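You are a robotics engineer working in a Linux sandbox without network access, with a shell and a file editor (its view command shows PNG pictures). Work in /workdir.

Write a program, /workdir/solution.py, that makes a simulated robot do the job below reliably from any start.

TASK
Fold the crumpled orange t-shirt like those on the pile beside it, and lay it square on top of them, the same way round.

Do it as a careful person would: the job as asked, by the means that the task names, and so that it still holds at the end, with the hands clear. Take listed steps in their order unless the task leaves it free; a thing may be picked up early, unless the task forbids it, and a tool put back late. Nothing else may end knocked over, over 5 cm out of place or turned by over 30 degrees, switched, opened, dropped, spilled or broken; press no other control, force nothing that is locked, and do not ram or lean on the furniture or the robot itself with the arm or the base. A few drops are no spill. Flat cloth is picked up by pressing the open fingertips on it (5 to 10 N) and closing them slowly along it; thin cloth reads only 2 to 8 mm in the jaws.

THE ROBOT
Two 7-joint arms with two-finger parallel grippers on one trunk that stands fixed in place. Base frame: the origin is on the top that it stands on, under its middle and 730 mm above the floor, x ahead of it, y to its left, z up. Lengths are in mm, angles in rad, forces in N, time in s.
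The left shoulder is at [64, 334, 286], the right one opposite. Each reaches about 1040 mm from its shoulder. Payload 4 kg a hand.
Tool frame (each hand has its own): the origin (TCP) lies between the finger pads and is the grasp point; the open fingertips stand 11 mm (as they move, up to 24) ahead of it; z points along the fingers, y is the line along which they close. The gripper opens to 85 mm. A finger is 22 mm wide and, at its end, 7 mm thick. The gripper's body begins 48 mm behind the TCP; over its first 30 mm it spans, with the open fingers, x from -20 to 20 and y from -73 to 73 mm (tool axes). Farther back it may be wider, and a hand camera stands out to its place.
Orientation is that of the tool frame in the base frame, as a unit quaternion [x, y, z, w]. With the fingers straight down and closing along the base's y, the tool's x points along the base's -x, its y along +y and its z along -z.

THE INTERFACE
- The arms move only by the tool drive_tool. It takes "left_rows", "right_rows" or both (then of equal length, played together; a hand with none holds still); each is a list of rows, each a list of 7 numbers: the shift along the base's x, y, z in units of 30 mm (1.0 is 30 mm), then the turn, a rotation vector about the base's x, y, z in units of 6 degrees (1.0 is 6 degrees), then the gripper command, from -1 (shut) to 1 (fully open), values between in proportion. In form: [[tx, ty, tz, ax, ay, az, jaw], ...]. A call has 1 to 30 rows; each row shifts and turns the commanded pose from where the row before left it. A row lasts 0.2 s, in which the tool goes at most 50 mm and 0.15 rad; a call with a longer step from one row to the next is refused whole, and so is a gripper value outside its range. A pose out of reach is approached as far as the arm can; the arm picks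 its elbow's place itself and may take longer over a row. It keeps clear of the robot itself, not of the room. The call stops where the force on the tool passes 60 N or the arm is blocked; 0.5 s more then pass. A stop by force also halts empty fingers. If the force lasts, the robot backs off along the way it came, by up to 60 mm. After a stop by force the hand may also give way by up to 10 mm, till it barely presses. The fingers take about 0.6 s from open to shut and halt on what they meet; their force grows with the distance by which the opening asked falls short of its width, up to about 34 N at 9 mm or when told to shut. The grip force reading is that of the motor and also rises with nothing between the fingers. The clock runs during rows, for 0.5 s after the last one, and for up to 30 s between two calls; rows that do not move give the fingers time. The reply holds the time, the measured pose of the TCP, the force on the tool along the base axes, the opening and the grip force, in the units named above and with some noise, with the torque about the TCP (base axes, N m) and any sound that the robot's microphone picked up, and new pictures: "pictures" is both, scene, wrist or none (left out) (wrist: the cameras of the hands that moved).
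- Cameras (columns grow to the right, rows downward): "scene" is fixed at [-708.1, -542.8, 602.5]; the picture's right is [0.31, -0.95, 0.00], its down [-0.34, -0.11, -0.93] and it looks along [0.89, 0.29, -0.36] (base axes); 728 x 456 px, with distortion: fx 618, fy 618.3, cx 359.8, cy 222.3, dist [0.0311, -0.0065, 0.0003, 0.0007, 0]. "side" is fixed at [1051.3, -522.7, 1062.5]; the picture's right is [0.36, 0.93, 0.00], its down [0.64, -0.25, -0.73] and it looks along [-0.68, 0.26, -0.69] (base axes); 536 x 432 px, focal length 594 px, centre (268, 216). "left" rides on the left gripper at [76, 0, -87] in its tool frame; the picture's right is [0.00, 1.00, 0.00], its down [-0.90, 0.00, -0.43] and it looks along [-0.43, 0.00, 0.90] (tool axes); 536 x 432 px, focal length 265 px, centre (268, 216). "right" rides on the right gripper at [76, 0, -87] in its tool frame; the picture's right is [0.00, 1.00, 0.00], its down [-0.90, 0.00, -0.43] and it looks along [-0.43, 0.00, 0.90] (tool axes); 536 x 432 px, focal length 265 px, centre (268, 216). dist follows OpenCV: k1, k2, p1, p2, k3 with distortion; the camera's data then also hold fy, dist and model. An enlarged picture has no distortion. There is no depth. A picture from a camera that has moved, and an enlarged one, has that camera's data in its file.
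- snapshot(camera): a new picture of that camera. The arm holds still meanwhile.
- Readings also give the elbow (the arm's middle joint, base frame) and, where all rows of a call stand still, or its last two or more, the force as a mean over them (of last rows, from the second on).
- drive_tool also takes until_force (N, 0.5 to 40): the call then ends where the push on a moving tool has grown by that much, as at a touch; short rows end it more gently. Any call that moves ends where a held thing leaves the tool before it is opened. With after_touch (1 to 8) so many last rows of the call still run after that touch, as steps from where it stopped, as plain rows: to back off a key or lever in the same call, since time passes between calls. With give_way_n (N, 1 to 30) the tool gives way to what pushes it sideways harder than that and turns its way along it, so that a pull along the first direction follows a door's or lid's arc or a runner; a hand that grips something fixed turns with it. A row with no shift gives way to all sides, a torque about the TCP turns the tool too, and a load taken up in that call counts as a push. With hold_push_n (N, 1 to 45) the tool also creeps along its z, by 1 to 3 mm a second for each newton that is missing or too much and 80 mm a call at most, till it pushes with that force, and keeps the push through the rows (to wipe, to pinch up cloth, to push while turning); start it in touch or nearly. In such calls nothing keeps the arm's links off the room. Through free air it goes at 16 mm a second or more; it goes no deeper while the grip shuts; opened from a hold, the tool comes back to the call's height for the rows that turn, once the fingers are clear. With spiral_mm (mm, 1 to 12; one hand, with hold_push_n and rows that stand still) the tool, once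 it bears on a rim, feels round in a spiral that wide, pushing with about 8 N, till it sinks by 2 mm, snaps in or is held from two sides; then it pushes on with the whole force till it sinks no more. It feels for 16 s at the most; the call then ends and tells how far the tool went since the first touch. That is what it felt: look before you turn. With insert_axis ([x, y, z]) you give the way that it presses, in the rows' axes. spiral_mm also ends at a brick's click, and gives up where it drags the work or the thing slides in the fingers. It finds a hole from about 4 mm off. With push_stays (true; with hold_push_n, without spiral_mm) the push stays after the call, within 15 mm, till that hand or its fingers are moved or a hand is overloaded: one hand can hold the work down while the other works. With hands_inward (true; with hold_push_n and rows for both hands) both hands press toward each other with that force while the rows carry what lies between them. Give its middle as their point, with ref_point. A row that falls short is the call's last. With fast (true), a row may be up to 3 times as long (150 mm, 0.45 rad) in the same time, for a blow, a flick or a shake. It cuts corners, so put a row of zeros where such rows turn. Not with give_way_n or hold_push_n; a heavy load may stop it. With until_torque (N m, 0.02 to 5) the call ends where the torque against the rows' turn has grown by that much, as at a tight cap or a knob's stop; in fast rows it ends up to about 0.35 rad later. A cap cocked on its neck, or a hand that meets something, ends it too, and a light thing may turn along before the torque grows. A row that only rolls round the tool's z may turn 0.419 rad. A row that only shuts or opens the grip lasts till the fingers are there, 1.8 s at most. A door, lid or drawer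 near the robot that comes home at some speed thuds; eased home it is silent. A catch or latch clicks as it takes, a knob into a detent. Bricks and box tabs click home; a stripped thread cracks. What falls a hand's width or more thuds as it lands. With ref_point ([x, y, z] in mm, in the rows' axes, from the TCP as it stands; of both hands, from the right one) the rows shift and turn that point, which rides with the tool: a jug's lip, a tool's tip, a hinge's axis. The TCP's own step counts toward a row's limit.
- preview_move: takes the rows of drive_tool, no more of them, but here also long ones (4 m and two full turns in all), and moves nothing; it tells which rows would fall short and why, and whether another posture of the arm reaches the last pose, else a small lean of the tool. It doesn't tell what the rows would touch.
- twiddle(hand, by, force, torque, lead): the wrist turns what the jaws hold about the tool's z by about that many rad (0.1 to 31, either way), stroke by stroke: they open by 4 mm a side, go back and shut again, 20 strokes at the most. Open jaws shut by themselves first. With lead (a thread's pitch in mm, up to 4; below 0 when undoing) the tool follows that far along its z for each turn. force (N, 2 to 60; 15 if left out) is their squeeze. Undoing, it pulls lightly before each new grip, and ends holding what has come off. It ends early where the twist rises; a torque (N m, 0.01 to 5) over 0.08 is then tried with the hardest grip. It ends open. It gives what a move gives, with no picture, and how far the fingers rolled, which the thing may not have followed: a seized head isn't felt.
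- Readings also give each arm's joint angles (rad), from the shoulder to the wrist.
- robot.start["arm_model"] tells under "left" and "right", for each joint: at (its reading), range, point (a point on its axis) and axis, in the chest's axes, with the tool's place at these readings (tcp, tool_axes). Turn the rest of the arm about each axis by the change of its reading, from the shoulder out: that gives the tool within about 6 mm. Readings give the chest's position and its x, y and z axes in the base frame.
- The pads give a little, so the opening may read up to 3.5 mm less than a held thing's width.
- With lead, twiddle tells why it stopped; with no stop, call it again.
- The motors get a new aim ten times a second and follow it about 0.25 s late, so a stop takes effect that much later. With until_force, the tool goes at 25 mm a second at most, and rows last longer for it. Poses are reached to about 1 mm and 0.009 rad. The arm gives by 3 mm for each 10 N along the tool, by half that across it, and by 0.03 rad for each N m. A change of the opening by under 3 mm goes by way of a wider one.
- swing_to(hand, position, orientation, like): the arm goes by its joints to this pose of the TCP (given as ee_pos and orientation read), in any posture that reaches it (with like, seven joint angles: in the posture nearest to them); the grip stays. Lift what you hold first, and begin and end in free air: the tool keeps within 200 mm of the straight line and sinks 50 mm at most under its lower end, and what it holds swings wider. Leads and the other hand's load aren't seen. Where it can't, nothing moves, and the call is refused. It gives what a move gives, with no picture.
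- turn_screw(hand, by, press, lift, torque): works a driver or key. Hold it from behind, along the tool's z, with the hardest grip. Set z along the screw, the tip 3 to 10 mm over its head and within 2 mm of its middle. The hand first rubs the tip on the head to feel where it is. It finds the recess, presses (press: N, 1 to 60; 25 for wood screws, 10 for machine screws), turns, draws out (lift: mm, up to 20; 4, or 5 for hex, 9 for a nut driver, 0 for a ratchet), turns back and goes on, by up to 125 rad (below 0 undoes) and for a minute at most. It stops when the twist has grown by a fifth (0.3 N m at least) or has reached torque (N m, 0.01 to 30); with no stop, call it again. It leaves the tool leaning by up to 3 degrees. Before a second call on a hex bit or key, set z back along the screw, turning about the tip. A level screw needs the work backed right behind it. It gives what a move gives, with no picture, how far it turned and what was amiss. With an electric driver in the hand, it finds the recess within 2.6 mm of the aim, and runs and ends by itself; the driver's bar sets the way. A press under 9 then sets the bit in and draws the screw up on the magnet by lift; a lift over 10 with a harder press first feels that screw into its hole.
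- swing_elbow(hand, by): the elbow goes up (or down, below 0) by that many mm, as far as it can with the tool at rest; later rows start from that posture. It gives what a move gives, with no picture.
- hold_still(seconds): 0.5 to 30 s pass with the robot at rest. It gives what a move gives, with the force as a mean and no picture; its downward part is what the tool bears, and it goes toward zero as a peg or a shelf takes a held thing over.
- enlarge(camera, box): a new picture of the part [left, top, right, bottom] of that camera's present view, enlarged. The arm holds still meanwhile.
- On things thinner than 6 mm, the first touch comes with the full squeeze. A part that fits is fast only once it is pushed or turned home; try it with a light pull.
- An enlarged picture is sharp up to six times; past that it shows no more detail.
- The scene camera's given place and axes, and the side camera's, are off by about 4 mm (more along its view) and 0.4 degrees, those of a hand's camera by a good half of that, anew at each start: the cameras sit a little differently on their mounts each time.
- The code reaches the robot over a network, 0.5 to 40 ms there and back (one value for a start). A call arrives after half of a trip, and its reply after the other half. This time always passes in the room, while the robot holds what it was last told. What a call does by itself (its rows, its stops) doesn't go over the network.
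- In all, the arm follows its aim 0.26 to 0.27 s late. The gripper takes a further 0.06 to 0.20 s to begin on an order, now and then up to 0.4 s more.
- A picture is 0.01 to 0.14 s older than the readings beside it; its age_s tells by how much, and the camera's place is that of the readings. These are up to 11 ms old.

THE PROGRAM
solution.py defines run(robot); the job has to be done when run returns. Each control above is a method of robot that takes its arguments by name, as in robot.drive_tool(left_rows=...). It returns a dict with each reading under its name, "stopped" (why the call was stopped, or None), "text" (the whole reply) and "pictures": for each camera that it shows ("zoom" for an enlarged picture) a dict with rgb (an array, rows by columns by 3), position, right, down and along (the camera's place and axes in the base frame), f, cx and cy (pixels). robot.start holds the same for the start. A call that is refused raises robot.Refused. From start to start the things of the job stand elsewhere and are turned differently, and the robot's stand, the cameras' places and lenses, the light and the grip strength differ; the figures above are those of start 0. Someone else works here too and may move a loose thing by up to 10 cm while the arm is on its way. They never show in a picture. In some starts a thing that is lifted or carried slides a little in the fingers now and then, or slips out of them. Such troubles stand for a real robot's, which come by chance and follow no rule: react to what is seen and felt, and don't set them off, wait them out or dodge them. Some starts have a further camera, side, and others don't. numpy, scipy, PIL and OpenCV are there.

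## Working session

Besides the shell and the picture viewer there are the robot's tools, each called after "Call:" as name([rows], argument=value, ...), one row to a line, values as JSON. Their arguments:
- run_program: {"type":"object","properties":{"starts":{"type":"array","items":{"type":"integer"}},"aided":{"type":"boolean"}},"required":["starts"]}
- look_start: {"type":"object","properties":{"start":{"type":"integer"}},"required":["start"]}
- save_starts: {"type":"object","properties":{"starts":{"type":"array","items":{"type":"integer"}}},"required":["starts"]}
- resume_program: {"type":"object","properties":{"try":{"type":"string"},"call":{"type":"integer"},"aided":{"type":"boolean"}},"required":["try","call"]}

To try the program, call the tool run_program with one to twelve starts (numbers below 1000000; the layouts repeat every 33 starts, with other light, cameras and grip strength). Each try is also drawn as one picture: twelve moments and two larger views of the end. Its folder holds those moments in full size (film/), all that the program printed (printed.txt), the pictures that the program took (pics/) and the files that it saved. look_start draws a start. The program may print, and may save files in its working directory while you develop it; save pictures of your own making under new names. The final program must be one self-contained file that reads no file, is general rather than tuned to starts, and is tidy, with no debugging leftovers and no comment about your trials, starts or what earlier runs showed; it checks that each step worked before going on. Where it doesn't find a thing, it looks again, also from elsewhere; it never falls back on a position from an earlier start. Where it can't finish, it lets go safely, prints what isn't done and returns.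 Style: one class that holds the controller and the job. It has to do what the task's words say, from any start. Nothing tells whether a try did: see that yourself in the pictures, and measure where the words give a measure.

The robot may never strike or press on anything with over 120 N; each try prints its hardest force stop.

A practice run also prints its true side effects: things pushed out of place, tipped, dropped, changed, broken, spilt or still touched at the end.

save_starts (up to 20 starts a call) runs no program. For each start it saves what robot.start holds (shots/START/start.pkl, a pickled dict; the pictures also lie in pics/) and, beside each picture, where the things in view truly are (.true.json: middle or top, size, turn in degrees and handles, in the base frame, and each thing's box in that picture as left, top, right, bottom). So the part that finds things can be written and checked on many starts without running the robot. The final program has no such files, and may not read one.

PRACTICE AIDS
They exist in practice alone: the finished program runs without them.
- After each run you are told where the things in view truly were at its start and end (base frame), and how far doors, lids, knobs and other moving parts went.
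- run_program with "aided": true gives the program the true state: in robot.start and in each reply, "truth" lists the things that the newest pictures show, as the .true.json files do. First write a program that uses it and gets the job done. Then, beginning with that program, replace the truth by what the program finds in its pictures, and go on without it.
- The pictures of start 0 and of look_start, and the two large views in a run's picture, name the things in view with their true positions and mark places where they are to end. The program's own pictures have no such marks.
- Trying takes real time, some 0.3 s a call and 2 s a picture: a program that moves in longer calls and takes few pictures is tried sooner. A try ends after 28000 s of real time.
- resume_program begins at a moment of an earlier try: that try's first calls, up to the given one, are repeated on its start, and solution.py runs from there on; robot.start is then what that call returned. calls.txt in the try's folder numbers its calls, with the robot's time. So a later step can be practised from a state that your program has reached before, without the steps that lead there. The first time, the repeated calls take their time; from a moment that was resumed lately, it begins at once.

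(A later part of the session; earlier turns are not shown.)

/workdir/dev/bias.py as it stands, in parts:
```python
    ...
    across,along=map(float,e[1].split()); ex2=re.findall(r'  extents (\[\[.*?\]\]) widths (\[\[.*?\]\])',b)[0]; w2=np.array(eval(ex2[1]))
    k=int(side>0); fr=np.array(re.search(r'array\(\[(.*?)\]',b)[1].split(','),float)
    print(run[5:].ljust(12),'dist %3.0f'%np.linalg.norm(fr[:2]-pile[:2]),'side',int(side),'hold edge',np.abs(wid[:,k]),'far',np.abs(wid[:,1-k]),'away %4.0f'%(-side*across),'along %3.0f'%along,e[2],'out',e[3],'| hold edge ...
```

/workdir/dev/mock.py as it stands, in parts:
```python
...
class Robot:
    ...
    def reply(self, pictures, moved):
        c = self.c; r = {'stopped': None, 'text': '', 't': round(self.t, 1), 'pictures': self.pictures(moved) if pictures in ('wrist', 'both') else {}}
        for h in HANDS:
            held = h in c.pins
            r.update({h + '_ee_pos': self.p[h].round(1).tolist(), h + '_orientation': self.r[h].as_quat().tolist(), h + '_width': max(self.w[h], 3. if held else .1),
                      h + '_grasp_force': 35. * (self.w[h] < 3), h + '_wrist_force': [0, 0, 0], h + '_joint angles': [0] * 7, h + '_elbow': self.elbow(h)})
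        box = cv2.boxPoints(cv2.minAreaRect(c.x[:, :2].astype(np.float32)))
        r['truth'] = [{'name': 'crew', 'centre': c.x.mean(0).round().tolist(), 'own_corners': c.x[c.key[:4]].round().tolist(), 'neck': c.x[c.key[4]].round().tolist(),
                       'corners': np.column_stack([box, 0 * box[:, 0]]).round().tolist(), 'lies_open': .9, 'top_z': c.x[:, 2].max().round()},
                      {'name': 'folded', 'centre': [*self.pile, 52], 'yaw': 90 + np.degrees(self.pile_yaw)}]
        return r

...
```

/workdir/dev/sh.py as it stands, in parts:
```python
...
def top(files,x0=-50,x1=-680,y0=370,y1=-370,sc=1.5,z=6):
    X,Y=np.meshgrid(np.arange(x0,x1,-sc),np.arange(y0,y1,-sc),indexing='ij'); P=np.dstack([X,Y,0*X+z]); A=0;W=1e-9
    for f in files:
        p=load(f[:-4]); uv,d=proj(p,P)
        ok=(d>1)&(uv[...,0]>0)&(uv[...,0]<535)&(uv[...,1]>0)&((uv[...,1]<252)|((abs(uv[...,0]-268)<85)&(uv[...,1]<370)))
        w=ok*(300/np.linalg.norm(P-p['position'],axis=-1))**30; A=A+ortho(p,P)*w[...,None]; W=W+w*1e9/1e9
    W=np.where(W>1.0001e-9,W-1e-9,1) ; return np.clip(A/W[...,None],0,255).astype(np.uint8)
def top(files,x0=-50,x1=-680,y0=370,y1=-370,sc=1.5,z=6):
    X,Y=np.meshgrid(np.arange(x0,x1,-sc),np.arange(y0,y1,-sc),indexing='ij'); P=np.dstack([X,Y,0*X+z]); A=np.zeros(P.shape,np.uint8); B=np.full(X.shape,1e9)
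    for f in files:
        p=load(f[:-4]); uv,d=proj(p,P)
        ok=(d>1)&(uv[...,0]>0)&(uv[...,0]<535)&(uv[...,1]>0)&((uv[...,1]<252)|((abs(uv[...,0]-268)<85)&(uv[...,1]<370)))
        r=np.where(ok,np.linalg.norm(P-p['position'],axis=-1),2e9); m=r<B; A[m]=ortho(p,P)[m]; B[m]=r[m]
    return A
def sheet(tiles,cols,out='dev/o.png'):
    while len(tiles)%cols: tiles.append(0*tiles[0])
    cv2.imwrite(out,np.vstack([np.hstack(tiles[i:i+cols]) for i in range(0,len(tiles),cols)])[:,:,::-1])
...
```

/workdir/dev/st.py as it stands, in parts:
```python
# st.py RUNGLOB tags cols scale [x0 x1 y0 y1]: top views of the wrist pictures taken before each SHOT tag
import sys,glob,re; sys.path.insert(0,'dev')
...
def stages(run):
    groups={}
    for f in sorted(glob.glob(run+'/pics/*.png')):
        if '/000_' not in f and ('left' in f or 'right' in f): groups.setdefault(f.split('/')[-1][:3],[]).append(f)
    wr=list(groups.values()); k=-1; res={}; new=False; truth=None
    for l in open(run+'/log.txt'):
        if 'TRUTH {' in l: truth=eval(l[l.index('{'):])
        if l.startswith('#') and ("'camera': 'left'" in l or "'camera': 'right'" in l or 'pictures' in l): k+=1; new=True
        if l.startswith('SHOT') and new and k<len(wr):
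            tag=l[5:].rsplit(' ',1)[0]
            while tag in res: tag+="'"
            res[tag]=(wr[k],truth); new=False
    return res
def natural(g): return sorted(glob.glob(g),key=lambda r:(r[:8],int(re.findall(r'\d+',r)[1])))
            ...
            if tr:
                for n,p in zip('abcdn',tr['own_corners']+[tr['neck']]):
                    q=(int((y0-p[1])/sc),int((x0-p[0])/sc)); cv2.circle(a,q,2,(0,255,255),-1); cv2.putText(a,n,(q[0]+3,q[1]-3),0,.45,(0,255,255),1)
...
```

Call:
run_program(starts=[136,134,151,137,149,140,153,141,142,138,144,146], aided=true)

```text
start 136: the program ran to its end; ended at 436 s after 148 calls; force stops 0; side effects: none; picture: runs/021_start136/film.png
truly, at the start (base frame, mm): orange junior crew t-shirt middle [345.0, -109.0, 26.0], its own corners (two of the hem, then the upper outer ends) [[324.0, -54.0, 6.0], [370.0, -81.0, 2.0], [311.0, -118.0, 1.0], [491.0, -113.0, 7.0]], the middle of its top edge [382.0, -151.0, 2.0], 20% lying open; folded orange t-shirt middle [403.0, 248.0, 52.0], turned 90.0 degrees; folded orange t-shirt middle [403.0, 246.0, 31.0], turned 91.0 degrees; folded orange t-shirt middle [400.0, 254.0, 10.0], turned 89.0 degrees
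truly, at the end (base frame, mm): orange junior crew t-shirt middle [375.0, -68.0, 8.0], its own corners (two of the hem, then the upper outer ends) [[520.0, -233.0, 6.0], [203.0, -173.0, 9.0], [209.0, -15.0, 27.0], [523.0, -43.0, 22.0]], the middle of its top edge [365.0, -51.0, 11.0], 49% lying open; folded orange t-shirt middle [403.0, 248.0, 52.0], turned 90.0 degrees; folded orange t-shirt middle [403.0, 246.0, 31.0], turned 91.0 degrees; folded orange t-shirt middle [400.0, 254.0, 10.0], turned 89.0 degrees
fold
['pick_up', 'spread', 'put_down', 'pick_up', 'spread', 'pick_up', 'spread', 'pick_up', 'spread', 'pick_up', 'spread', 'put_down', 'pick_up', 'spread', 'pick_up', 'spread', 'pick_up', 'spread', 'halve', 'pick_up', 'spread', 'halve']

start 134: the program ran to its end; ended at 145 s after 49 calls; force stops 0; side effects: none; picture: runs/021_start134/film.png
truly, at the start (base frame, mm): orange junior crew t-shirt middle [247.0, -33.0, 26.0], its own corners (two of the hem, then the upper outer ends) [[217.0, 19.0, 6.0], [266.0, 0.0, 2.0], [215.0, -46.0, 1.0], [391.0, -14.0, 7.0]], the middle of its top edge [289.0, -68.0, 2.0], 20% lying open; folded orange t-shirt middle [303.0, 248.0, 52.0], turned 90.0 degrees; folded orange t-shirt middle [303.0, 246.0, 31.0], turned 91.0 degrees; folded orange t-shirt middle [300.0, 254.0, 10.0], turned 89.0 degrees
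truly, at the end (base frame, mm): orange junior crew t-shirt middle [332.0, -38.0, 9.0], its own corners (two of the hem, then the upper outer ends) [[170.0, -154.0, 2.0], [285.0, 121.0, 2.0], [415.0, 106.0, 6.0], [298.0, -205.0, 4.0]], the middle of its top edge [224.0, -1.0, 7.0], 44% lying open; folded orange t-shirt middle [303.0, 248.0, 52.0], turned 90.0 degrees; folded orange t-shirt middle [303.0, 246.0, 31.0], turned 91.0 degrees; folded orange t-shirt middle [300.0, 254.0, 10.0], turned 89.0 degrees
fold
['pick_up', 'spread', 'put_down', 'pick_up', 'spread', 'halve']

start 151: the program ran to its end; ended at 173 s after 56 calls; force stops 0; side effects: none; picture: runs/021_start151/film.png
truly, at the start (base frame, mm): orange junior crew t-shirt middle [460.0, -464.0, 26.0], its own corners (two of the hem, then the upper outer ends) [[469.0, -405.0, 6.0], [496.0, -451.0, 2.0], [427.0, -455.0, 1.0], [586.0, -538.0, 7.0]], the middle of its top edge [472.0, -518.0, 2.0], 20% lying open
truly, at the end (base frame, mm): orange junior crew t-shirt middle [405.0, -60.0, 9.0], its own corners (two of the hem, then the upper outer ends) [[280.0, 135.0, 6.0], [601.0, 31.0, 12.0], [564.0, -133.0, 40.0], [239.0, -83.0, 16.0]], the middle of its top edge [396.0, -76.0, 10.0], 50% lying open
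lobe
['pick_up', 'spread', 'put_down', 'pick_up', 'spread', 'pick_up', 'spread', 'halve']

start 137: the program ran to its end; ended at 468 s after 162 calls; force stops 0; side effects: none; picture: runs/021_start137/film.png
truly, at the start (base frame, mm): orange junior crew t-shirt middle [359.0, -127.0, 26.0], its own corners (two of the hem, then the upper outer ends) [[360.0, -68.0, 6.0], [392.0, -110.0, 2.0], [324.0, -123.0, 1.0], [493.0, -184.0, 7.0]], the middle of its top edge [378.0, -179.0, 2.0], 20% lying open; folded orange t-shirt middle [403.0, 247.0, 52.0], turned 90.0 degrees; folded orange t-shirt middle [403.0, 246.0, 31.0], turned 91.0 degrees; folded orange t-shirt middle [400.0, 254.0, 10.0], turned 89.0 degrees
truly, at the end (base frame, mm): orange junior crew t-shirt middle [458.0, -22.0, 14.0], its own corners (two of the hem, then the upper outer ends) [[329.0, -294.0, 3.0], [273.0, -70.0, 13.0], [574.0, 154.0, 1.0], [451.0, 41.0, 1.0]], the middle of its top edge [545.0, 142.0, 31.0], 40% lying open
drop
Going on from a new look: the cloth slipped out of the fingers
Going on from a new look: the shirt has been moved
Not done: the shirt does not lie folded and square on the pile.
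['pick_up', 'spread', 'pick_up', 'spread', 'put_down', 'pick_up', 'spread', 'put_down', 'halve', 'pick_up', 'spread', 'pick_up', 'spread', 'halve', 'pick_up', 'spread', 'pick_up', 'spread', 'put_down', 'pick_up', 'spread', 'put_down', 'pick_up', 'spread', 'pick_up', 'spread', 'pick_up', 'pick_up']

start 149: the program ran to its end; ended at 574 s after 194 calls; force stops 0; side effects: none; picture: runs/021_start149/film.png
truly, at the start (base frame, mm): orange junior crew t-shirt middle [233.0, -340.0, 26.0], its own corners (two of the hem, then the upper outer ends) [[254.0, -284.0, 6.0], [270.0, -336.0, 2.0], [202.0, -324.0, 1.0], [340.0, -440.0, 7.0]], the middle of its top edge [233.0, -395.0, 2.0], 20% lying open; folded orange t-shirt middle [496.0, -75.0, 52.0], turned 45.0 degrees; folded orange t-shirt middle [495.0, -76.0, 31.0], turned 46.0 degrees; folded orange t-shirt middle [498.0, -68.0, 10.0], turned 44.0 degrees
truly, at the end (base frame, mm): orange junior crew t-shirt middle [372.0, -11.0, 36.0], its own corners (two of the hem, then the upper outer ends) [[474.0, 25.0, 92.0], [227.0, -119.0, 2.0], [175.0, 84.0, 7.0], [612.0, -18.0, 21.0]], the middle of its top edge [454.0, 83.0, 2.0], 42% lying open
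drop
Going on from a new look: the cloth slipped out of the fingers
Going on from a new look: the shirt has been moved
Going on from a new look: the shirt has been moved
Going on from a new look: the shirt has been moved
Going on from a new look: the shirt has been moved
Going on from a new look: the shirt has been moved
Going on from a new look: the shirt has been moved
Not done: the shirt does not lie folded and square on the pile.
['pick_up', 'spread', 'pick_up', 'spread', 'pick_up', 'pick_up', 'pick_up', 'pick_up', 'pick_up', 'pick_up', 'pick_up', 'spread', 'pick_up', 'spread', 'put_down', 'pick_up', 'spread', 'halve', 'pick_up', 'spread', 'pick_up', 'spread', 'halve', 'pick_up', 'spread']

start 140: the program ran to its end; ended at 441 s after 149 calls; force stops 0; side effects: none; picture: runs/021_start140/film.png
truly, at the start (base frame, mm): orange junior crew t-shirt middle [365.0, -78.0, 26.0], its own corners (two of the hem, then the upper outer ends) [[367.0, -19.0, 6.0], [398.0, -62.0, 2.0], [330.0, -73.0, 1.0], [498.0, -137.0, 7.0]], the middle of its top edge [383.0, -130.0, 2.0], 20% lying open; folded orange t-shirt middle [403.0, 247.0, 52.0], turned 90.0 degrees; folded orange t-shirt middle [403.0, 246.0, 31.0], turned 91.0 degrees
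truly, at the end (base frame, mm): orange junior crew t-shirt middle [292.0, -258.0, 29.0], its own corners (two of the hem, then the upper outer ends) [[346.0, -73.0, 6.0], [271.0, -121.0, 15.0], [325.0, -158.0, 24.0], [200.0, -230.0, 11.0]], the middle of its top edge [372.0, -322.0, 8.0], 22% lying open
spread top
Going on from a new look: the cloth slipped out of the fingers
['pick_up', 'spread', 'spread', 'halve', 'pick_up', 'spread', 'put_down', 'pick_up', 'spread', 'put_down', 'pick_up', 'spread', 'put_down', 'pick_up', 'spread', 'halve', 'pick_up', 'spread', 'halve', 'pick_up', 'spread', 'pick_up', 'spread', 'put_down']

start 153: the program ran to its end; ended at 209 s after 75 calls; force stops 0; side effects: none; picture: runs/021_start153/film.png
truly, at the start (base frame, mm): orange junior crew t-shirt middle [257.0, -116.0, 26.0], its own corners (two of the hem, then the upper outer ends) [[244.0, -58.0, 6.0], [285.0, -92.0, 2.0], [223.0, -121.0, 1.0], [402.0, -139.0, 7.0]], the middle of its top edge [288.0, -162.0, 2.0], 20% lying open; folded orange t-shirt middle [303.0, 248.0, 52.0], turned 90.0 degrees; folded orange t-shirt middle [303.0, 246.0, 31.0], turned 91.0 degrees; folded orange t-shirt middle [300.0, 254.0, 10.0], turned 89.0 degrees
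truly, at the end (base frame, mm): orange junior crew t-shirt middle [327.0, -41.0, 10.0], its own corners (two of the hem, then the upper outer ends) [[184.0, -155.0, 2.0], [287.0, 119.0, 2.0], [416.0, 116.0, 1.0], [287.0, -187.0, 6.0]], the middle of its top edge [228.0, 11.0, 7.0], 44% lying open; folded orange t-shirt middle [301.0, 226.0, 52.0], turned 92.0 degrees; folded orange t-shirt middle [301.0, 226.0, 31.0], turned 92.0 degrees; folded orange t-shirt middle [299.0, 256.0, 10.0], turned 89.0 degrees
spread top
Going on from a new look: the cloth slipped out of the fingers
['pick_up', 'spread', 'spread', 'halve', 'pick_up', 'spread', 'halve']

start 141: the program ran to its end; ended at 128 s after 46 calls; force stops 0; side effects: none; picture: runs/021_start141/film.png
truly, at the start (base frame, mm): orange junior crew t-shirt middle [369.0, -88.0, 26.0], its own corners (two of the hem, then the upper outer ends) [[328.0, -45.0, 6.0], [381.0, -53.0, 2.0], [341.0, -109.0, 1.0], [505.0, -36.0, 7.0]], the middle of its top edge [419.0, -112.0, 2.0], 20% lying open; folded orange t-shirt middle [403.0, 247.0, 52.0], turned 90.0 degrees; folded orange t-shirt middle [403.0, 246.0, 31.0], turned 91.0 degrees; folded orange t-shirt middle [400.0, 254.0, 10.0], turned 89.0 degrees
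truly, at the end (base frame, mm): orange junior crew t-shirt middle [401.0, -78.0, 9.0], its own corners (two of the hem, then the upper outer ends) [[265.0, -226.0, 2.0], [320.0, 109.0, 13.0], [455.0, 108.0, 1.0], [389.0, -264.0, 3.0]], the middle of its top edge [286.0, -56.0, 8.0], 45% lying open; folded orange t-shirt middle [403.0, 247.0, 52.0], turned 90.0 degrees; folded orange t-shirt middle [403.0, 246.0, 31.0], turned 91.0 degrees
spread hem
Going on from a new look: the cloth slipped out of the fingers
['pick_up', 'spread', 'spread', 'halve']

start 142: the program ran to its end; ended at 293 s after 106 calls; force stops 0; side effects: none; picture: runs/021_start142/film.png
truly, at the start (base frame, mm): orange junior crew t-shirt middle [412.0, -115.0, 26.0], its own corners (two of the hem, then the upper outer ends) [[396.0, -58.0, 6.0], [439.0, -89.0, 2.0], [378.0, -121.0, 1.0], [558.0, -131.0, 7.0]], the middle of its top edge [446.0, -159.0, 2.0], 20% lying open; folded orange t-shirt middle [403.0, 247.0, 52.0], turned 90.0 degrees; folded orange t-shirt middle [403.0, 246.0, 31.0], turned 91.0 degrees; folded orange t-shirt middle [400.0, 254.0, 10.0], turned 89.0 degrees
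truly, at the end (base frame, mm): orange junior crew t-shirt middle [386.0, -52.0, 9.0], its own corners (two of the hem, then the upper outer ends) [[233.0, -152.0, 5.0], [322.0, 136.0, 4.0], [466.0, 91.0, 5.0], [352.0, -234.0, 7.0]], the middle of its top edge [273.0, -27.0, 7.0], 46% lying open; folded orange t-shirt middle [403.0, 247.0, 52.0], turned 90.0 degrees; folded orange t-shirt middle [403.0, 246.0, 31.0], turned 91.0 degrees; folded orange t-shirt middle [400.0, 254.0, 10.0], turned 89.0 degrees
halve left
Going on from a new look: the cloth slipped out of the fingers
['pick_up', 'spread', 'halve', 'spread', 'pick_up', 'spread', 'put_down', 'pick_up', 'spread', 'pick_up', 'spread', 'pick_up', 'spread', 'halve']

start 138: the program ran to its end; ended at 473 s after 155 calls; force stops 0; side effects: none; picture: runs/021_start138/film.png
truly, at the start (base frame, mm): orange junior crew t-shirt middle [232.0, -45.0, 26.0], its own corners (two of the hem, then the upper outer ends) [[220.0, 13.0, 6.0], [261.0, -21.0, 2.0], [198.0, -49.0, 1.0], [376.0, -71.0, 7.0]], the middle of its top edge [262.0, -92.0, 2.0], 20% lying open; folded orange t-shirt middle [303.0, 248.0, 52.0], turned 90.0 degrees; folded orange t-shirt middle [303.0, 246.0, 31.0], turned 91.0 degrees; folded orange t-shirt middle [300.0, 254.0, 10.0], turned 89.0 degrees
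truly, at the end (base frame, mm): orange junior crew t-shirt middle [377.0, -56.0, 6.0], its own corners (two of the hem, then the upper outer ends) [[448.0, 99.0, 2.0], [463.0, 174.0, 2.0], [229.0, 77.0, 15.0], [344.0, -261.0, 1.0]], the middle of its top edge [395.0, -140.0, 14.0], 48% lying open
halve right
Going on from a new look: the cloth slipped out of the fingers
Not done: the shirt does not lie folded and square on the pile.
['pick_up', 'spread', 'halve', 'spread', 'pick_up', 'spread', 'put_down', 'pick_up', 'spread', 'put_down', 'pick_up', 'spread', 'put_down', 'pick_up', 'spread', 'put_down', 'pick_up', 'spread', 'pick_up', 'spread', 'put_down', 'pick_up', 'spread', 'pick_up', 'spread', 'put_down', 'pick_up', 'spread', 'pick_up', 'spread']

start 144: the program ran to its end; ended at 454 s after 162 calls; force stops 0; side effects: none; picture: runs/021_start144/film.png
truly, at the start (base frame, mm): orange junior crew t-shirt middle [330.0, -20.0, 26.0], its own corners (two of the hem, then the upper outer ends) [[305.0, 34.0, 6.0], [353.0, 10.0, 2.0], [297.0, -31.0, 1.0], [476.0, -14.0, 7.0]], the middle of its top edge [370.0, -59.0, 2.0], 20% lying open; folded orange t-shirt middle [403.0, 247.0, 52.0], turned 90.0 degrees; folded orange t-shirt middle [403.0, 246.0, 31.0], turned 91.0 degrees; folded orange t-shirt middle [400.0, 254.0, 10.0], turned 89.0 degrees
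truly, at the end (base frame, mm): orange junior crew t-shirt middle [386.0, -24.0, 8.0], its own corners (two of the hem, then the upper outer ends) [[606.0, 172.0, -11.0], [521.0, 24.0, 8.0], [371.0, -296.0, 6.0], [274.0, 180.0, 2.0]], the middle of its top edge [204.0, -88.0, 4.0], 61% lying open; folded orange t-shirt middle [403.0, 247.0, 52.0], turned 90.0 degrees; folded orange t-shirt middle [403.0, 246.0, 31.0], turned 91.0 degrees; folded orange t-shirt middle [400.0, 254.0, 10.0], turned 89.0 degrees
lay_on_pile left
Going on from a new look: the cloth slipped out of the fingers
Going on from a new look: the shirt has been moved
['pick_up', 'spread', 'halve', 'lay_on_pile', 'spread', 'put_down', 'halve', 'pick_up', 'spread', 'pick_up', 'pick_up', 'spread', 'pick_up', 'spread', 'pick_up', 'spread', 'put_down', 'pick_up', 'spread', 'pick_up', 'spread', 'pick_up', 'spread']

start 146: the program ran to its end; ended at 430 s after 154 calls; force stops 0; side effects: crew tee is still touched; picture: runs/021_start146/film.png
truly, at the start (base frame, mm): orange junior crew t-shirt middle [377.0, -93.0, 26.0], its own corners (two of the hem, then the upper outer ends) [[365.0, -35.0, 6.0], [406.0, -69.0, 2.0], [343.0, -97.0, 1.0], [521.0, -119.0, 7.0]], the middle of its top edge [407.0, -140.0, 2.0], 21% lying open; folded orange t-shirt middle [403.0, 247.0, 52.0], turned 90.0 degrees; folded orange t-shirt middle [403.0, 246.0, 31.0], turned 91.0 degrees; folded orange t-shirt middle [400.0, 254.0, 10.0], turned 89.0 degrees
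truly, at the end (base frame, mm): orange junior crew t-shirt middle [405.0, -37.0, 16.0], its own corners (two of the hem, then the upper outer ends) [[275.0, 119.0, 2.0], [559.0, 159.0, 36.0], [374.0, 138.0, 31.0], [386.0, -242.0, 7.0]], the middle of its top edge [411.0, -100.0, 24.0], 42% lying open; folded orange t-shirt middle [403.0, 246.0, 31.0], turned 91.0 degrees; folded orange t-shirt middle [403.0, 247.0, 52.0], turned 90.0 degrees; folded orange t-shirt middle [400.0, 254.0, 10.0], turned 89.0 degrees
lay_on_pile right
Going on from a new look: the cloth slipped out of the fingers
Going on from a new look: the fingers do not get hold of the cloth
['pick_up', 'spread', 'halve', 'lay_on_pile', 'spread', 'put_down', 'halve', 'pick_up', 'spread', 'put_down', 'pick_up', 'spread', 'pick_up', 'spread', 'put_down', 'pick_up', 'spread', 'pick_up', 'spread', 'halve', 'pick_up', 'spread', 'pick_up']
```

```bash
cd /workdir; cat > dev/seq.py <<'EOF'
"""seq.py RUNS [cols scale]: the chain of states with the picks; text and a sheet."""
import sys,re; sys.path.insert(0,'dev')
from st import *
tiles=[]; cols=int(sys.argv[2]) if len(sys.argv)>2 else 8; sc=float(sys.argv[3]) if len(sys.argv)>3 else 2.8; R=330
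for run in [r for g in sys.argv[1].split(',') for r in natural('runs/'+g)]:
    groups={}
    for f in sorted(glob.glob(run+'/pics/*.png')):
        if '/000_' not in f and ('left' in f[-10:] or 'right' in f[-10:]): groups.setdefault(f.split('/')[-1].split('_')[0],[]).append(f)
    wr=[groups[k] for k in sorted(groups,key=int)]; k=-1; tr=None; items=[]; cur=None; P={}; stage=''; W={}
    for l in open(run+'/log.txt'):
        if 'TRUTH {' in l: tr=eval(l[l.index('{'):])
        m=re.match(r'     ([lr]) \[(.*?)\].* w(\S+) g',l)
        if m: P[m[1]]=np.array(m[2].split(),float); W[m[1]]=float(m[3])
        if l.startswith('#') and 'pictures' in l: k+=1
        if l.startswith('SHOT after'): cur=dict(files=wr[k],tr=tr,tag=l[11:].rsplit(' ',1)[0],fits=[],picks=[],text=''); items.append(cur)
        if cur is None: continue
        if '> fit_outline' in l: cur['fits'].append(float(re.findall(r'float64\((.*?)\)',l)[-1]))
        if '> tip_hold' in l and stage=='pick_up': cur['picks'].append(np.array(re.search(r'array\(\[(.*?)\]',l)[1].split(','),float))
        def held():
            C=np.array(tr['own_corners']+[tr['neck']]); o=[]
            for h in 'lr':
                if 1.2<W[h]<12: d=np.linalg.norm(C-P[h],axis=1); o.append('%s:%s%d w%.0f'%(h.upper(),'abcdn'[d.argmin()],d.min(),W[h]))
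            return ' '.join(o)
        if l.startswith('STAGE'): stage=l.split()[1]; cur['text']+=' '+stage+(' '+l.rsplit(',',1)[1].strip(' ]\n') if stage=='halve' else '')
        if l.startswith('SHOT trail'):
            C=np.array(tr['own_corners']+[tr['neck']]); h=min('lr',key=lambda h:W[h]); d=np.linalg.norm(C-P[h],axis=1)
            cur['text']+=' [%s far %s%d]'%(held(),'abcdn'[d.argmax()],d.max())
        if l.startswith('SHOT hang'): cur['text']+=' {%s}'%held()
        if l.startswith('TROUBLE'): cur['text']+=' !'+l[8:30].strip()
    print('==',run,re.findall('VARIANT (.*)',open(run+'/log.txt').read()))
    for i,it in enumerate(items):
        tr=it['tr']; print(' %2d %-8s open %.2f'%(i,it['tag'],tr['lies_open']),' '.join('%.2f'%x for x in it['fits'][:3]).ljust(15),it['text'])
        if i==0: continue
        cx,cy=tr['centre'][:2]; x0,y0=cx+R,cy+R; a=top(it['files'],x0=x0,x1=cx-R,y0=y0,y1=cy-R,sc=sc,z=6); px=lambda p:(int((y0-p[1])/sc),int((x0-p[0])/sc))
        for n,p in zip('abcdn',tr['own_corners']+[tr['neck']]):
            q=px(p); cv2.circle(a,q,2,(0,255,255),-1); cv2.putText(a,n,(q[0]+3,q[1]-3),0,.45,(0,255,255),1)
        for p in it['picks']: cv2.circle(a,px(p),6,(255,0,255),2)
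        cv2.putText(a,'%s.%d %s'%(run[14:],i,it['tag']),(4,16),0,.5,(0,255,0),1); tiles.append(a)
sheet(tiles,cols)
EOF
python3 dev/seq.py '021_*' | cut -c1-210; python3 dev/seq.py 021_start136,021_start134,021_start151,021_start137,021_start153 >/dev/null
```

```text
== runs/021_start134 ['fold']
  0 start    open 0.20 0.45 0.58 0.58   pick_up spread [R:b146 w3 far d335] put_down
  1 put_down open 0.27 0.57 0.54 0.74   pick_up spread [R:d21 w4 far b471] {L:b37 w3 R:d20 w4}
  2 spread   open 0.68 0.84             halve 1 {L:c135 w4 R:d131 w4}
  3 halve    open 0.44                 
== runs/021_start136 ['fold']
  0 start    open 0.20 0.42 0.61 0.61   pick_up spread [R:b148 w3 far d318] put_down
  1 put_down open 0.29 0.52 0.56 0.49   pick_up spread [R:d18 w4 far b408] {L:b56 w4 R:d18 w4}
  2 spread   open 0.48 0.48 0.51 0.52   pick_up spread [R:b113 w2 far n362] {L:n43 w3 R:b114 w2}
  3 spread   open 0.60 0.57 0.68 0.69   pick_up spread [R:n96 w3 far b372] {L:b39 w3 R:n83 w3}
  4 spread   open 0.43 0.55 0.47 0.49   pick_up spread [R:b24 w4 far d377] put_down
  5 put_down open 0.28 0.54 0.60 0.60   pick_up spread [R:n53 w4 far a399] {L:a24 w5 R:n53 w3}
  6 spread   open 0.44 0.36 0.65 0.62   pick_up spread [R:a45 w7 far c382] {L:c37 w7 R:a42 w7}
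  7 spread   open 0.30 0.45 0.45 0.46   pick_up spread [R:c35 w6 far a402] {L:a33 w3 R:c33 w6}
  8 spread   open 0.49 0.74             halve -1 {L:d129 w3 R:c58 w4}
  9 halve    open 0.41 0.51 0.54 0.64   pick_up spread [R:c12 w7 far a399] {L:a35 w4 R:c9 w7}
 10 spread   open 0.55 0.68             halve -1 {L:d126 w4 R:c98 w2}
== runs/021_start137 ['drop']
  0 start    open 0.20 0.42 0.59 0.62   pick_up spread !the cloth slipped out
  1 spread   open 0.22 0.49 0.56 0.59   pick_up spread [R:b175 w5 far d317] put_down
  2 put_down open 0.23 0.60 0.49 0.44   pick_up spread [R:n95 w5 far b335] put_down
  3 put_down open 0.31 0.67             halve -1 {L:a80 w4 R:d38 w4}
  4 halve    open 0.40 0.42 0.59 0.83   pick_up spread [R:b32 w3 far d459] {L:d37 w4 R:b31 w3}
  5 spread   open 0.62 0.49 0.60 0.86   pick_up spread [R:c27 w3 far a440] {L:a42 w4 R:c25 w3}
  6 spread   open 0.65 0.92             halve -1 {L:n129 w4 R:c124 w4}
  7 halve    open 0.46 0.36 0.60 0.68   pick_up spread [R:a23 w4 far c442] {L:c42 w5 R:a22 w4}
  8 spread   open 0.34 0.59 0.51 0.48   pick_up spread [R:c86 w3 far a342] put_down
  9 put_down open 0.28 0.50 0.56 0.53   pick_up spread [R:a43 w3 far c350] put_down
 10 put_down open 0.33 0.50 0.45 0.55   pick_up spread [R:c59 w4 far a399] {L:a42 w4 R:c58 w4}
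 11 spread   open 0.56 0.60 0.88 0.56   pick_up spread [R:a54 w4 far c399] {L:n50 w7 R:a55 w4}
 12 spread   open 0.38 0.47 0.65 0.66   pick_up !the shirt has been mov
 13 pick_up  open 0.38 0.48 0.65 0.67   pick_up
== runs/021_start138 ['halve right']
  0 start    open 0.20 0.44 0.57 0.60   pick_up spread [R:d22 w4 far b473] {L:b51 w2 R:d19 w4}
  1 spread   open 0.62 0.84             halve 1 !the cloth slipped out spread [L:c148 w3 far a433] {L:c130 w3 R:a34 w6}
  2 spread   open 0.49 0.63 0.71 0.62   pick_up spread [L:a73 w4 far c351] put_down
  3 put_down open 0.29 0.55 0.44 0.51   pick_up spread [R:n78 w5 far a362] put_down
  4 put_down open 0.27 0.65 0.50 0.53   pick_up spread [R:a64 w4 far c364] put_down
  5 put_down open 0.28 0.59 0.66 0.70   pick_up spread [R:n81 w4 far b361] put_down
  6 put_down open 0.36 0.60 0.51 0.50   pick_up spread [R:b94 w3 far n398] {L:n22 w3 R:b86 w2}
  7 spread   open 0.43 0.44 0.49 0.49   pick_up spread [R:n93 w4 far a343] put_down
  8 put_down open 0.31 0.45 0.63 0.56   pick_up spread [R:a78 w4 far c411] {L:c42 w7 R:a67 w4}
  9 spread   open 0.42 0.46 0.67 0.57   pick_up spread [R:n53 w7 far b306] put_down
 10 put_down open 0.26 0.49 0.54 0.52   pick_up spread [R:a110 w4 far c372] {L:d47 w4 R:a116 w4}
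 11 spread   open 0.58 0.45 0.67 0.65   pick_up spread [R:d137 w3 far b390] {L:b77 w3 R:d125 w3}
== runs/021_start140 ['spread top']
  0 start    open 0.20 0.42 0.60 0.60   pick_up spread [R:d28 w4 far b479] !the cloth slipped out spread [L:b38 w2 far d512] {L:b35 w2 R:d32 w4}
  1 spread   open 0.59 0.79             halve -1 {L:c140 w3 R:d99 w3}
  2 halve    open 0.35 0.57 0.60 0.60   pick_up spread [R:d5 w5 far c364] put_down
  3 put_down open 0.28 0.58 0.53 0.44   pick_up spread [R:c65 w4 far a348] put_down
  4 put_down open 0.31 0.56 0.76 0.58   pick_up spread [R:a43 w4 far c342] put_down
  5 put_down open 0.27 0.53 0.58 0.55   pick_up spread [R:c26 w3 far a432] {L:a40 w6 R:c25 w3}
  6 spread   open 0.59 0.81             halve -1 {L:d129 w3 R:c116 w4}
  7 halve    open 0.47 0.50 0.56 0.57   pick_up spread [R:c23 w4 far a430] {L:a41 w5 R:c25 w4}
  8 spread   open 0.67 0.88             halve -1 {L:n138 w5 R:c134 w3}
  9 halve    open 0.46 0.35 0.60 0.63   pick_up spread [R:a27 w3 far n412] {L:n63 w4 R:a28 w3}
 10 spread   open 0.53 0.44 0.65 0.66   pick_up spread [R:n128 w6 far a311] put_down
== runs/021_start141 ['spread hem']
  0 start    open 0.20 0.43 0.59 0.62   pick_up spread [R:d27 w4 far b448] !the cloth slipped out spread [R:d28 w3 far b485] {L:b34 w3 R:d27 w3}
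  1 spread   open 0.62 0.89             halve 1 {L:c135 w4 R:n135 w4}
  2 halve    open 0.45                 
== runs/021_start142 ['halve left']
  0 start    open 0.20 0.46 0.59 0.57   pick_up spread [R:d30 w5 far b464] {L:b45 w2 R:d29 w4}
  1 spread   open 0.65 0.88             halve 1 !the cloth slipped out spread [R:d143 w4 far b407] {L:a57 w6 R:d137 w4}
  2 spread   open 0.69 0.59 0.73 0.58   pick_up spread [R:b102 w4 far c361] put_down
  3 put_down open 0.27 0.43 0.63 0.70   pick_up spread [R:n51 w3 far b372] {L:a39 w7 R:n70 w3}
  4 spread   open 0.33 0.50 0.43 0.59   pick_up spread [R:a38 w2 far c484] {L:c37 w5 R:a36 w2}
  5 spread   open 0.53 0.60 0.61 0.88   pick_up spread [R:d21 w3 far b465] {L:b45 w2 R:d19 w3}
  6 spread   open 0.60 0.90             halve 1 {L:c142 w4 R:d132 w4}
  7 halve    open 0.46                 
== runs/021_start144 ['lay_on_pile left']
  0 start    open 0.20 0.43 0.60 0.59   pick_up spread [R:d27 w3 far b475] {L:b38 w2 R:d25 w3}
  1 spread   open 0.63 0.88             halve 1 {L:c146 w4 R:d138 w3}
  2 halve    open 0.45                  lay_on_pile !the cloth slipped out spread [R:d199 w3 far b335] put_down
  3 put_down open 0.28 0.72             halve -1 {L:c29 w6 R:d148 w5}
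  4 halve    open 0.31 0.63 0.49 0.55   pick_up spread [R:b18 w5 far n404] {L:n33 w5 R:b18 w5}
  5 spread   open 0.46 0.44 0.69 0.68   pick_up !the shirt has been mov
  6 pick_up  open 0.46 0.45 0.69 0.69   pick_up spread [R:b24 w5 far n415] {L:n35 w3 R:b24 w5}
  7 spread   open 0.42 0.46 0.56 0.51   pick_up spread [R:n38 w2 far a401] {L:b83 w7 R:n39 w2}
  8 spread   open 0.36 0.59 0.52 0.51   pick_up spread [R:b39 w4 far d354] put_down
  9 put_down open 0.34 0.55 0.58 0.46   pick_up spread [R:d16 w6 far b368] {L:b23 w4 R:d16 w6}
 10 spread   open 0.45 0.63 0.73 0.51   pick_up spread [R:b35 w2 far d426] {L:d38 w6 R:b35 w2}
 11 spread   open 0.58 0.63 0.59 0.86   pick_up spread [R:c19 w3 far a439] {L:a31 w3 R:c19 w3}
== runs/021_start146 ['lay_on_pile right']
  0 start    open 0.21 0.42 0.60 0.61   pick_up spread [R:d21 w4 far b474] {L:b40 w2 R:d20 w4}
  1 spread   open 0.65 0.89             halve 1 {L:c133 w4 R:d132 w4}
  2 halve    open 0.46                  lay_on_pile !the cloth slipped out spread [L:a76 w5 far c318] put_down
  3 put_down open 0.24 0.67             halve 1 !the fingers do not get
  4 halve    open 0.24 0.52 0.59 0.51   pick_up spread [R:c179 w3 far a323] put_down
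  5 put_down open 0.30 0.57 0.73 0.51   pick_up spread [R:d22 w3 far c405] {L:b134 w3 R:d23 w3}
  6 spread   open 0.48 0.52 0.53 0.51   pick_up spread [L:b119 w4 far d338] put_down
  7 put_down open 0.32 0.48 0.54 0.59   pick_up spread [R:d49 w4 far c385] {L:b23 w4 R:d50 w4}
  8 spread   open 0.42 0.58 0.57 0.52   pick_up spread [L:b29 w3 far d473] {L:b29 w3 R:d96 w4}
  9 spread   open 0.56 0.86             halve -1 {L:c132 w3 R:d48 w5}
 10 halve    open 0.34 0.62 0.57 0.62   pick_up spread [R:d54 w3 far b400] {L:b29 w4 R:d40 w3}
 11 spread   open 0.43 0.38 0.72 0.61   pick_up
== runs/021_start149 ['drop']
  0 start    open 0.20 0.46 0.59 0.60   pick_up spread !the cloth slipped out
  1 spread   open 0.23 0.49 0.59 0.67   pick_up spread [R:d27 w4 far b479] {L:b40 w2 R:d26 w4}
  2 spread   open 0.54 0.60 0.48 0.48   pick_up !the shirt has been mov
  3 pick_up  open 0.54 0.58 0.55 0.52   pick_up !the shirt has been mov
  4 pick_up  open 0.54 0.58 0.55 0.51   pick_up !the shirt has been mov
  5 pick_up  open 0.54 0.58 0.55 0.51   pick_up !the shirt has been mov
  6 pick_up  open 0.54 0.58 0.54 0.50   pick_up !the shirt has been mov
  7 pick_up  open 0.54 0.59 0.48 0.50   pick_up !the shirt has been mov
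  8 pick_up  open 0.54 0.58 0.49 0.51   pick_up spread [R:b51 w2 far n430] {L:n82 w4 R:b57 w2}
  9 spread   open 0.40 0.46 0.66 0.62   pick_up spread [R:a140 w3 far b360] put_down
 10 put_down open 0.35 0.61 0.56 0.65   pick_up spread [R:c19 w4 far a461] {L:a27 w4 R:c20 w4}
 11 spread   open 0.56 0.74             halve -1 {L:n126 w4 R:c113 w4}
 12 halve    open 0.37 0.35 0.59 0.62   pick_up spread [R:b102 w2 far d430] {L:d31 w4 R:b105 w2}
 13 spread   open 0.51 0.62 0.60 0.76   pick_up spread [R:c21 w3 far a488] {L:a37 w5 R:c22 w3}
 14 spread   open 0.54 0.87             halve -1 {L:n138 w4 R:c125 w3}
 15 halve    open 0.34 0.42 0.50 0.61   pick_up spread [R:b116 w4 far d421] {L:d29 w6 R:b117 w3}
== runs/021_start151 ['lobe']
  0 start    open 0.20 0.44 0.58 0.58   pick_up spread [R:b182 w4 far d333] put_down
  1 put_down open 0.27 0.63 0.45 0.52   pick_up spread [R:d34 w5 far c387] {L:c28 w4 R:d34 w5}
  2 spread   open 0.72 0.66 0.68 0.69   pick_up spread [R:c26 w5 far a438] {L:a31 w4 R:c26 w5}
  3 spread   open 0.57 0.77             halve -1 {L:d143 w2 R:c104 w3}
  4 halve    open 0.50                 
== runs/021_start153 ['spread top']
  0 start    open 0.20 0.50 0.60 0.50   pick_up spread [R:d25 w3 far b475] !the cloth slipped out spread [L:b58 w2 far d489] {L:b57 w2 R:d31 w5}
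  1 spread   open 0.59 0.70             halve -1 {L:c44 w2 R:n40 w2}
  2 halve    open 0.48 0.45 0.62 0.62   pick_up spread [R:d16 w4 far b422] {L:b62 w2 R:d17 w3}
  3 spread   open 0.55 0.70             halve 1 {L:n144 w3 R:d121 w2}
  4 halve    open 0.44                 
```

View /workdir/dev/o.png

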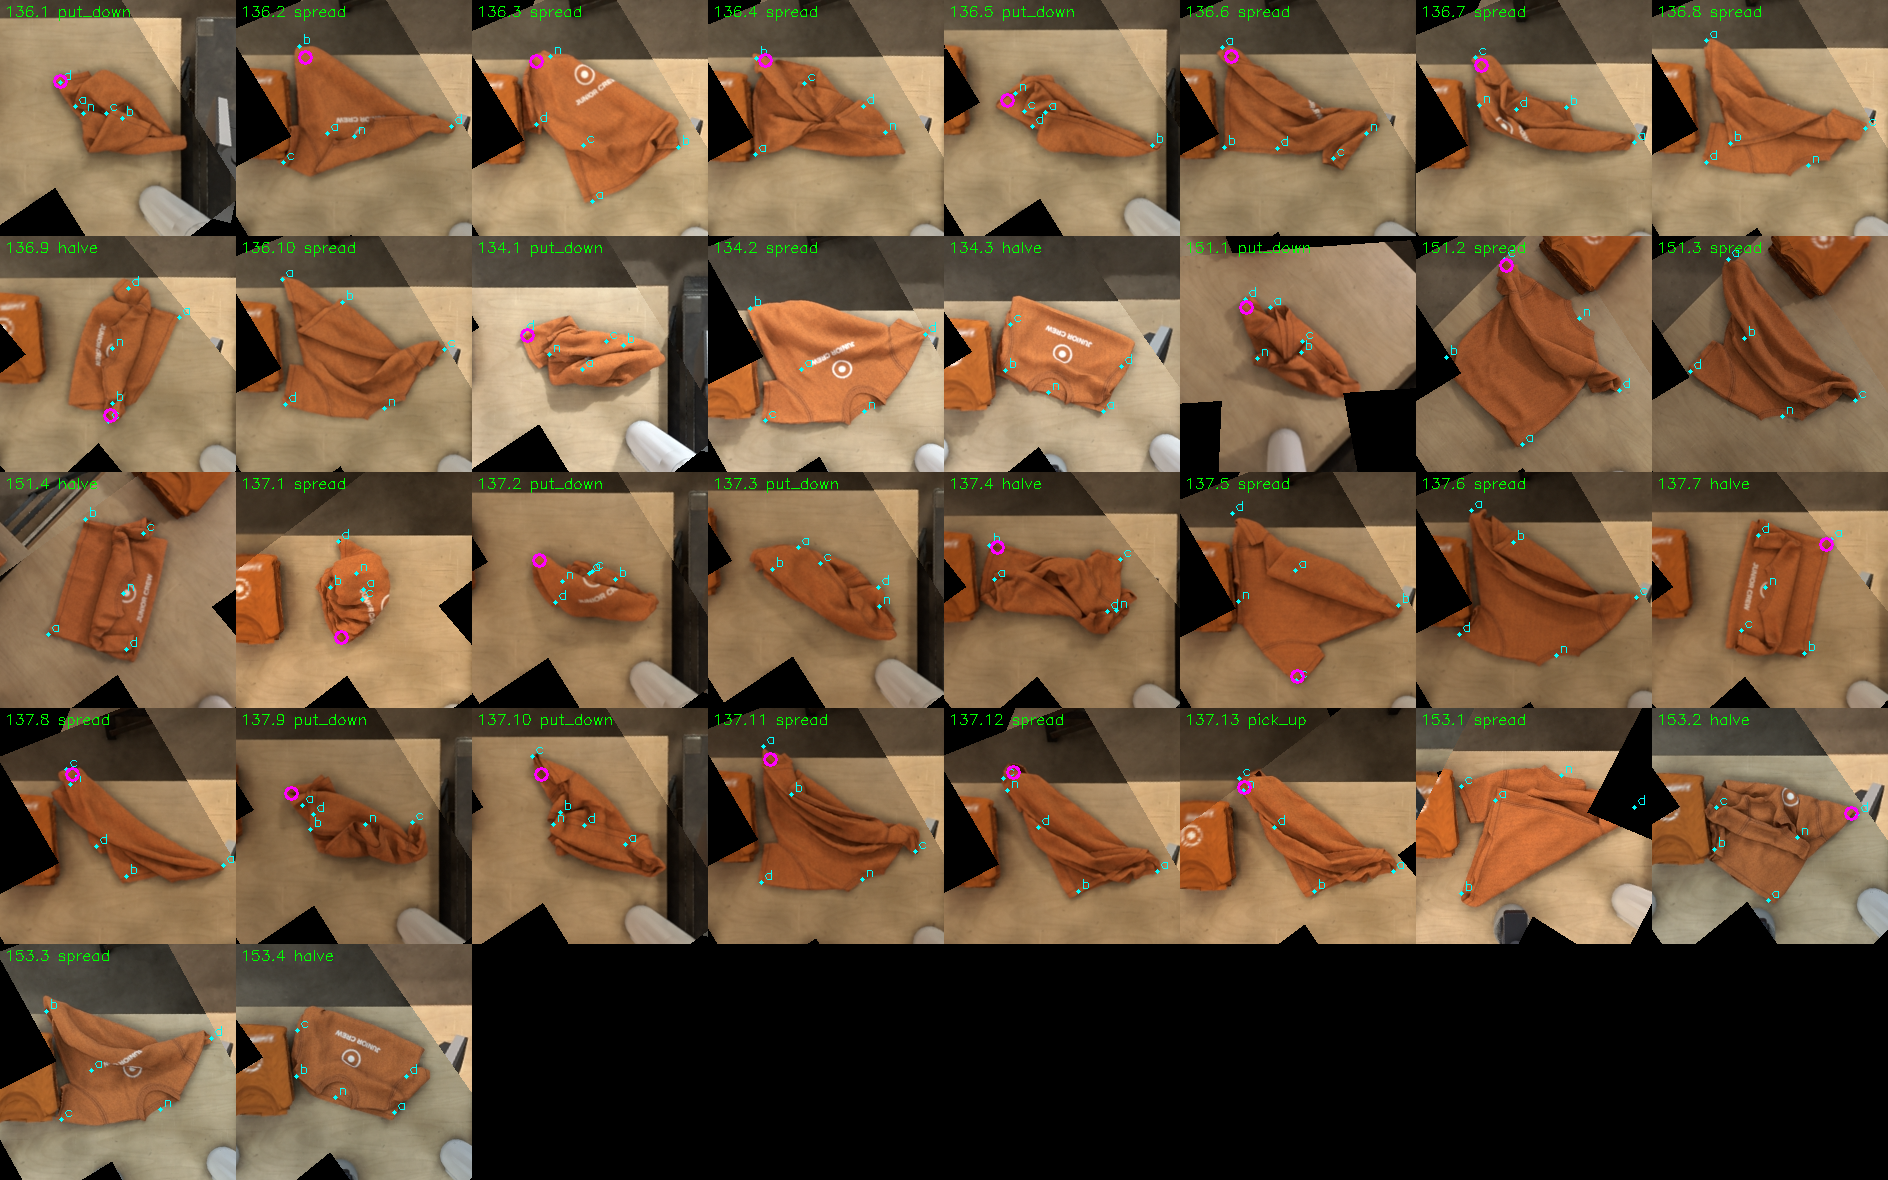

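```bash
cd /workdir; ls; wc -l src/*; cat mk.sh
```

```text
dev
mk.sh
old
pics
runs
shots
solution.py
src
start0
  303 src/a_geom.py
  224 src/b_sight.py
  135 src/c_motion.py
  479 src/d_job.py
  111 src/dev_log.py
 1252 total
#!/bin/sh
# mk.sh eN [starts...]: the starts get variants 0, 1, ... in this order
cd /workdir; e=$1; shift
cat src/a_geom.py src/b_sight.py src/c_motion.py src/d_job.py src/dev_log.py dev/$e.py > solution.py
python3 - "$@" <<'PY'
import sys,pickle
keys=[[*map(float,(s:=pickle.load(open(f'shots/{n}/start.pkl','rb')))['left_ee_pos']),*map(float,s['right_ee_pos'])] for n in sys.argv[1:]]
t=open('solution.py').read(); open('solution.py','w').write(t.replace('@KEYS@',repr(keys)))
PY
```

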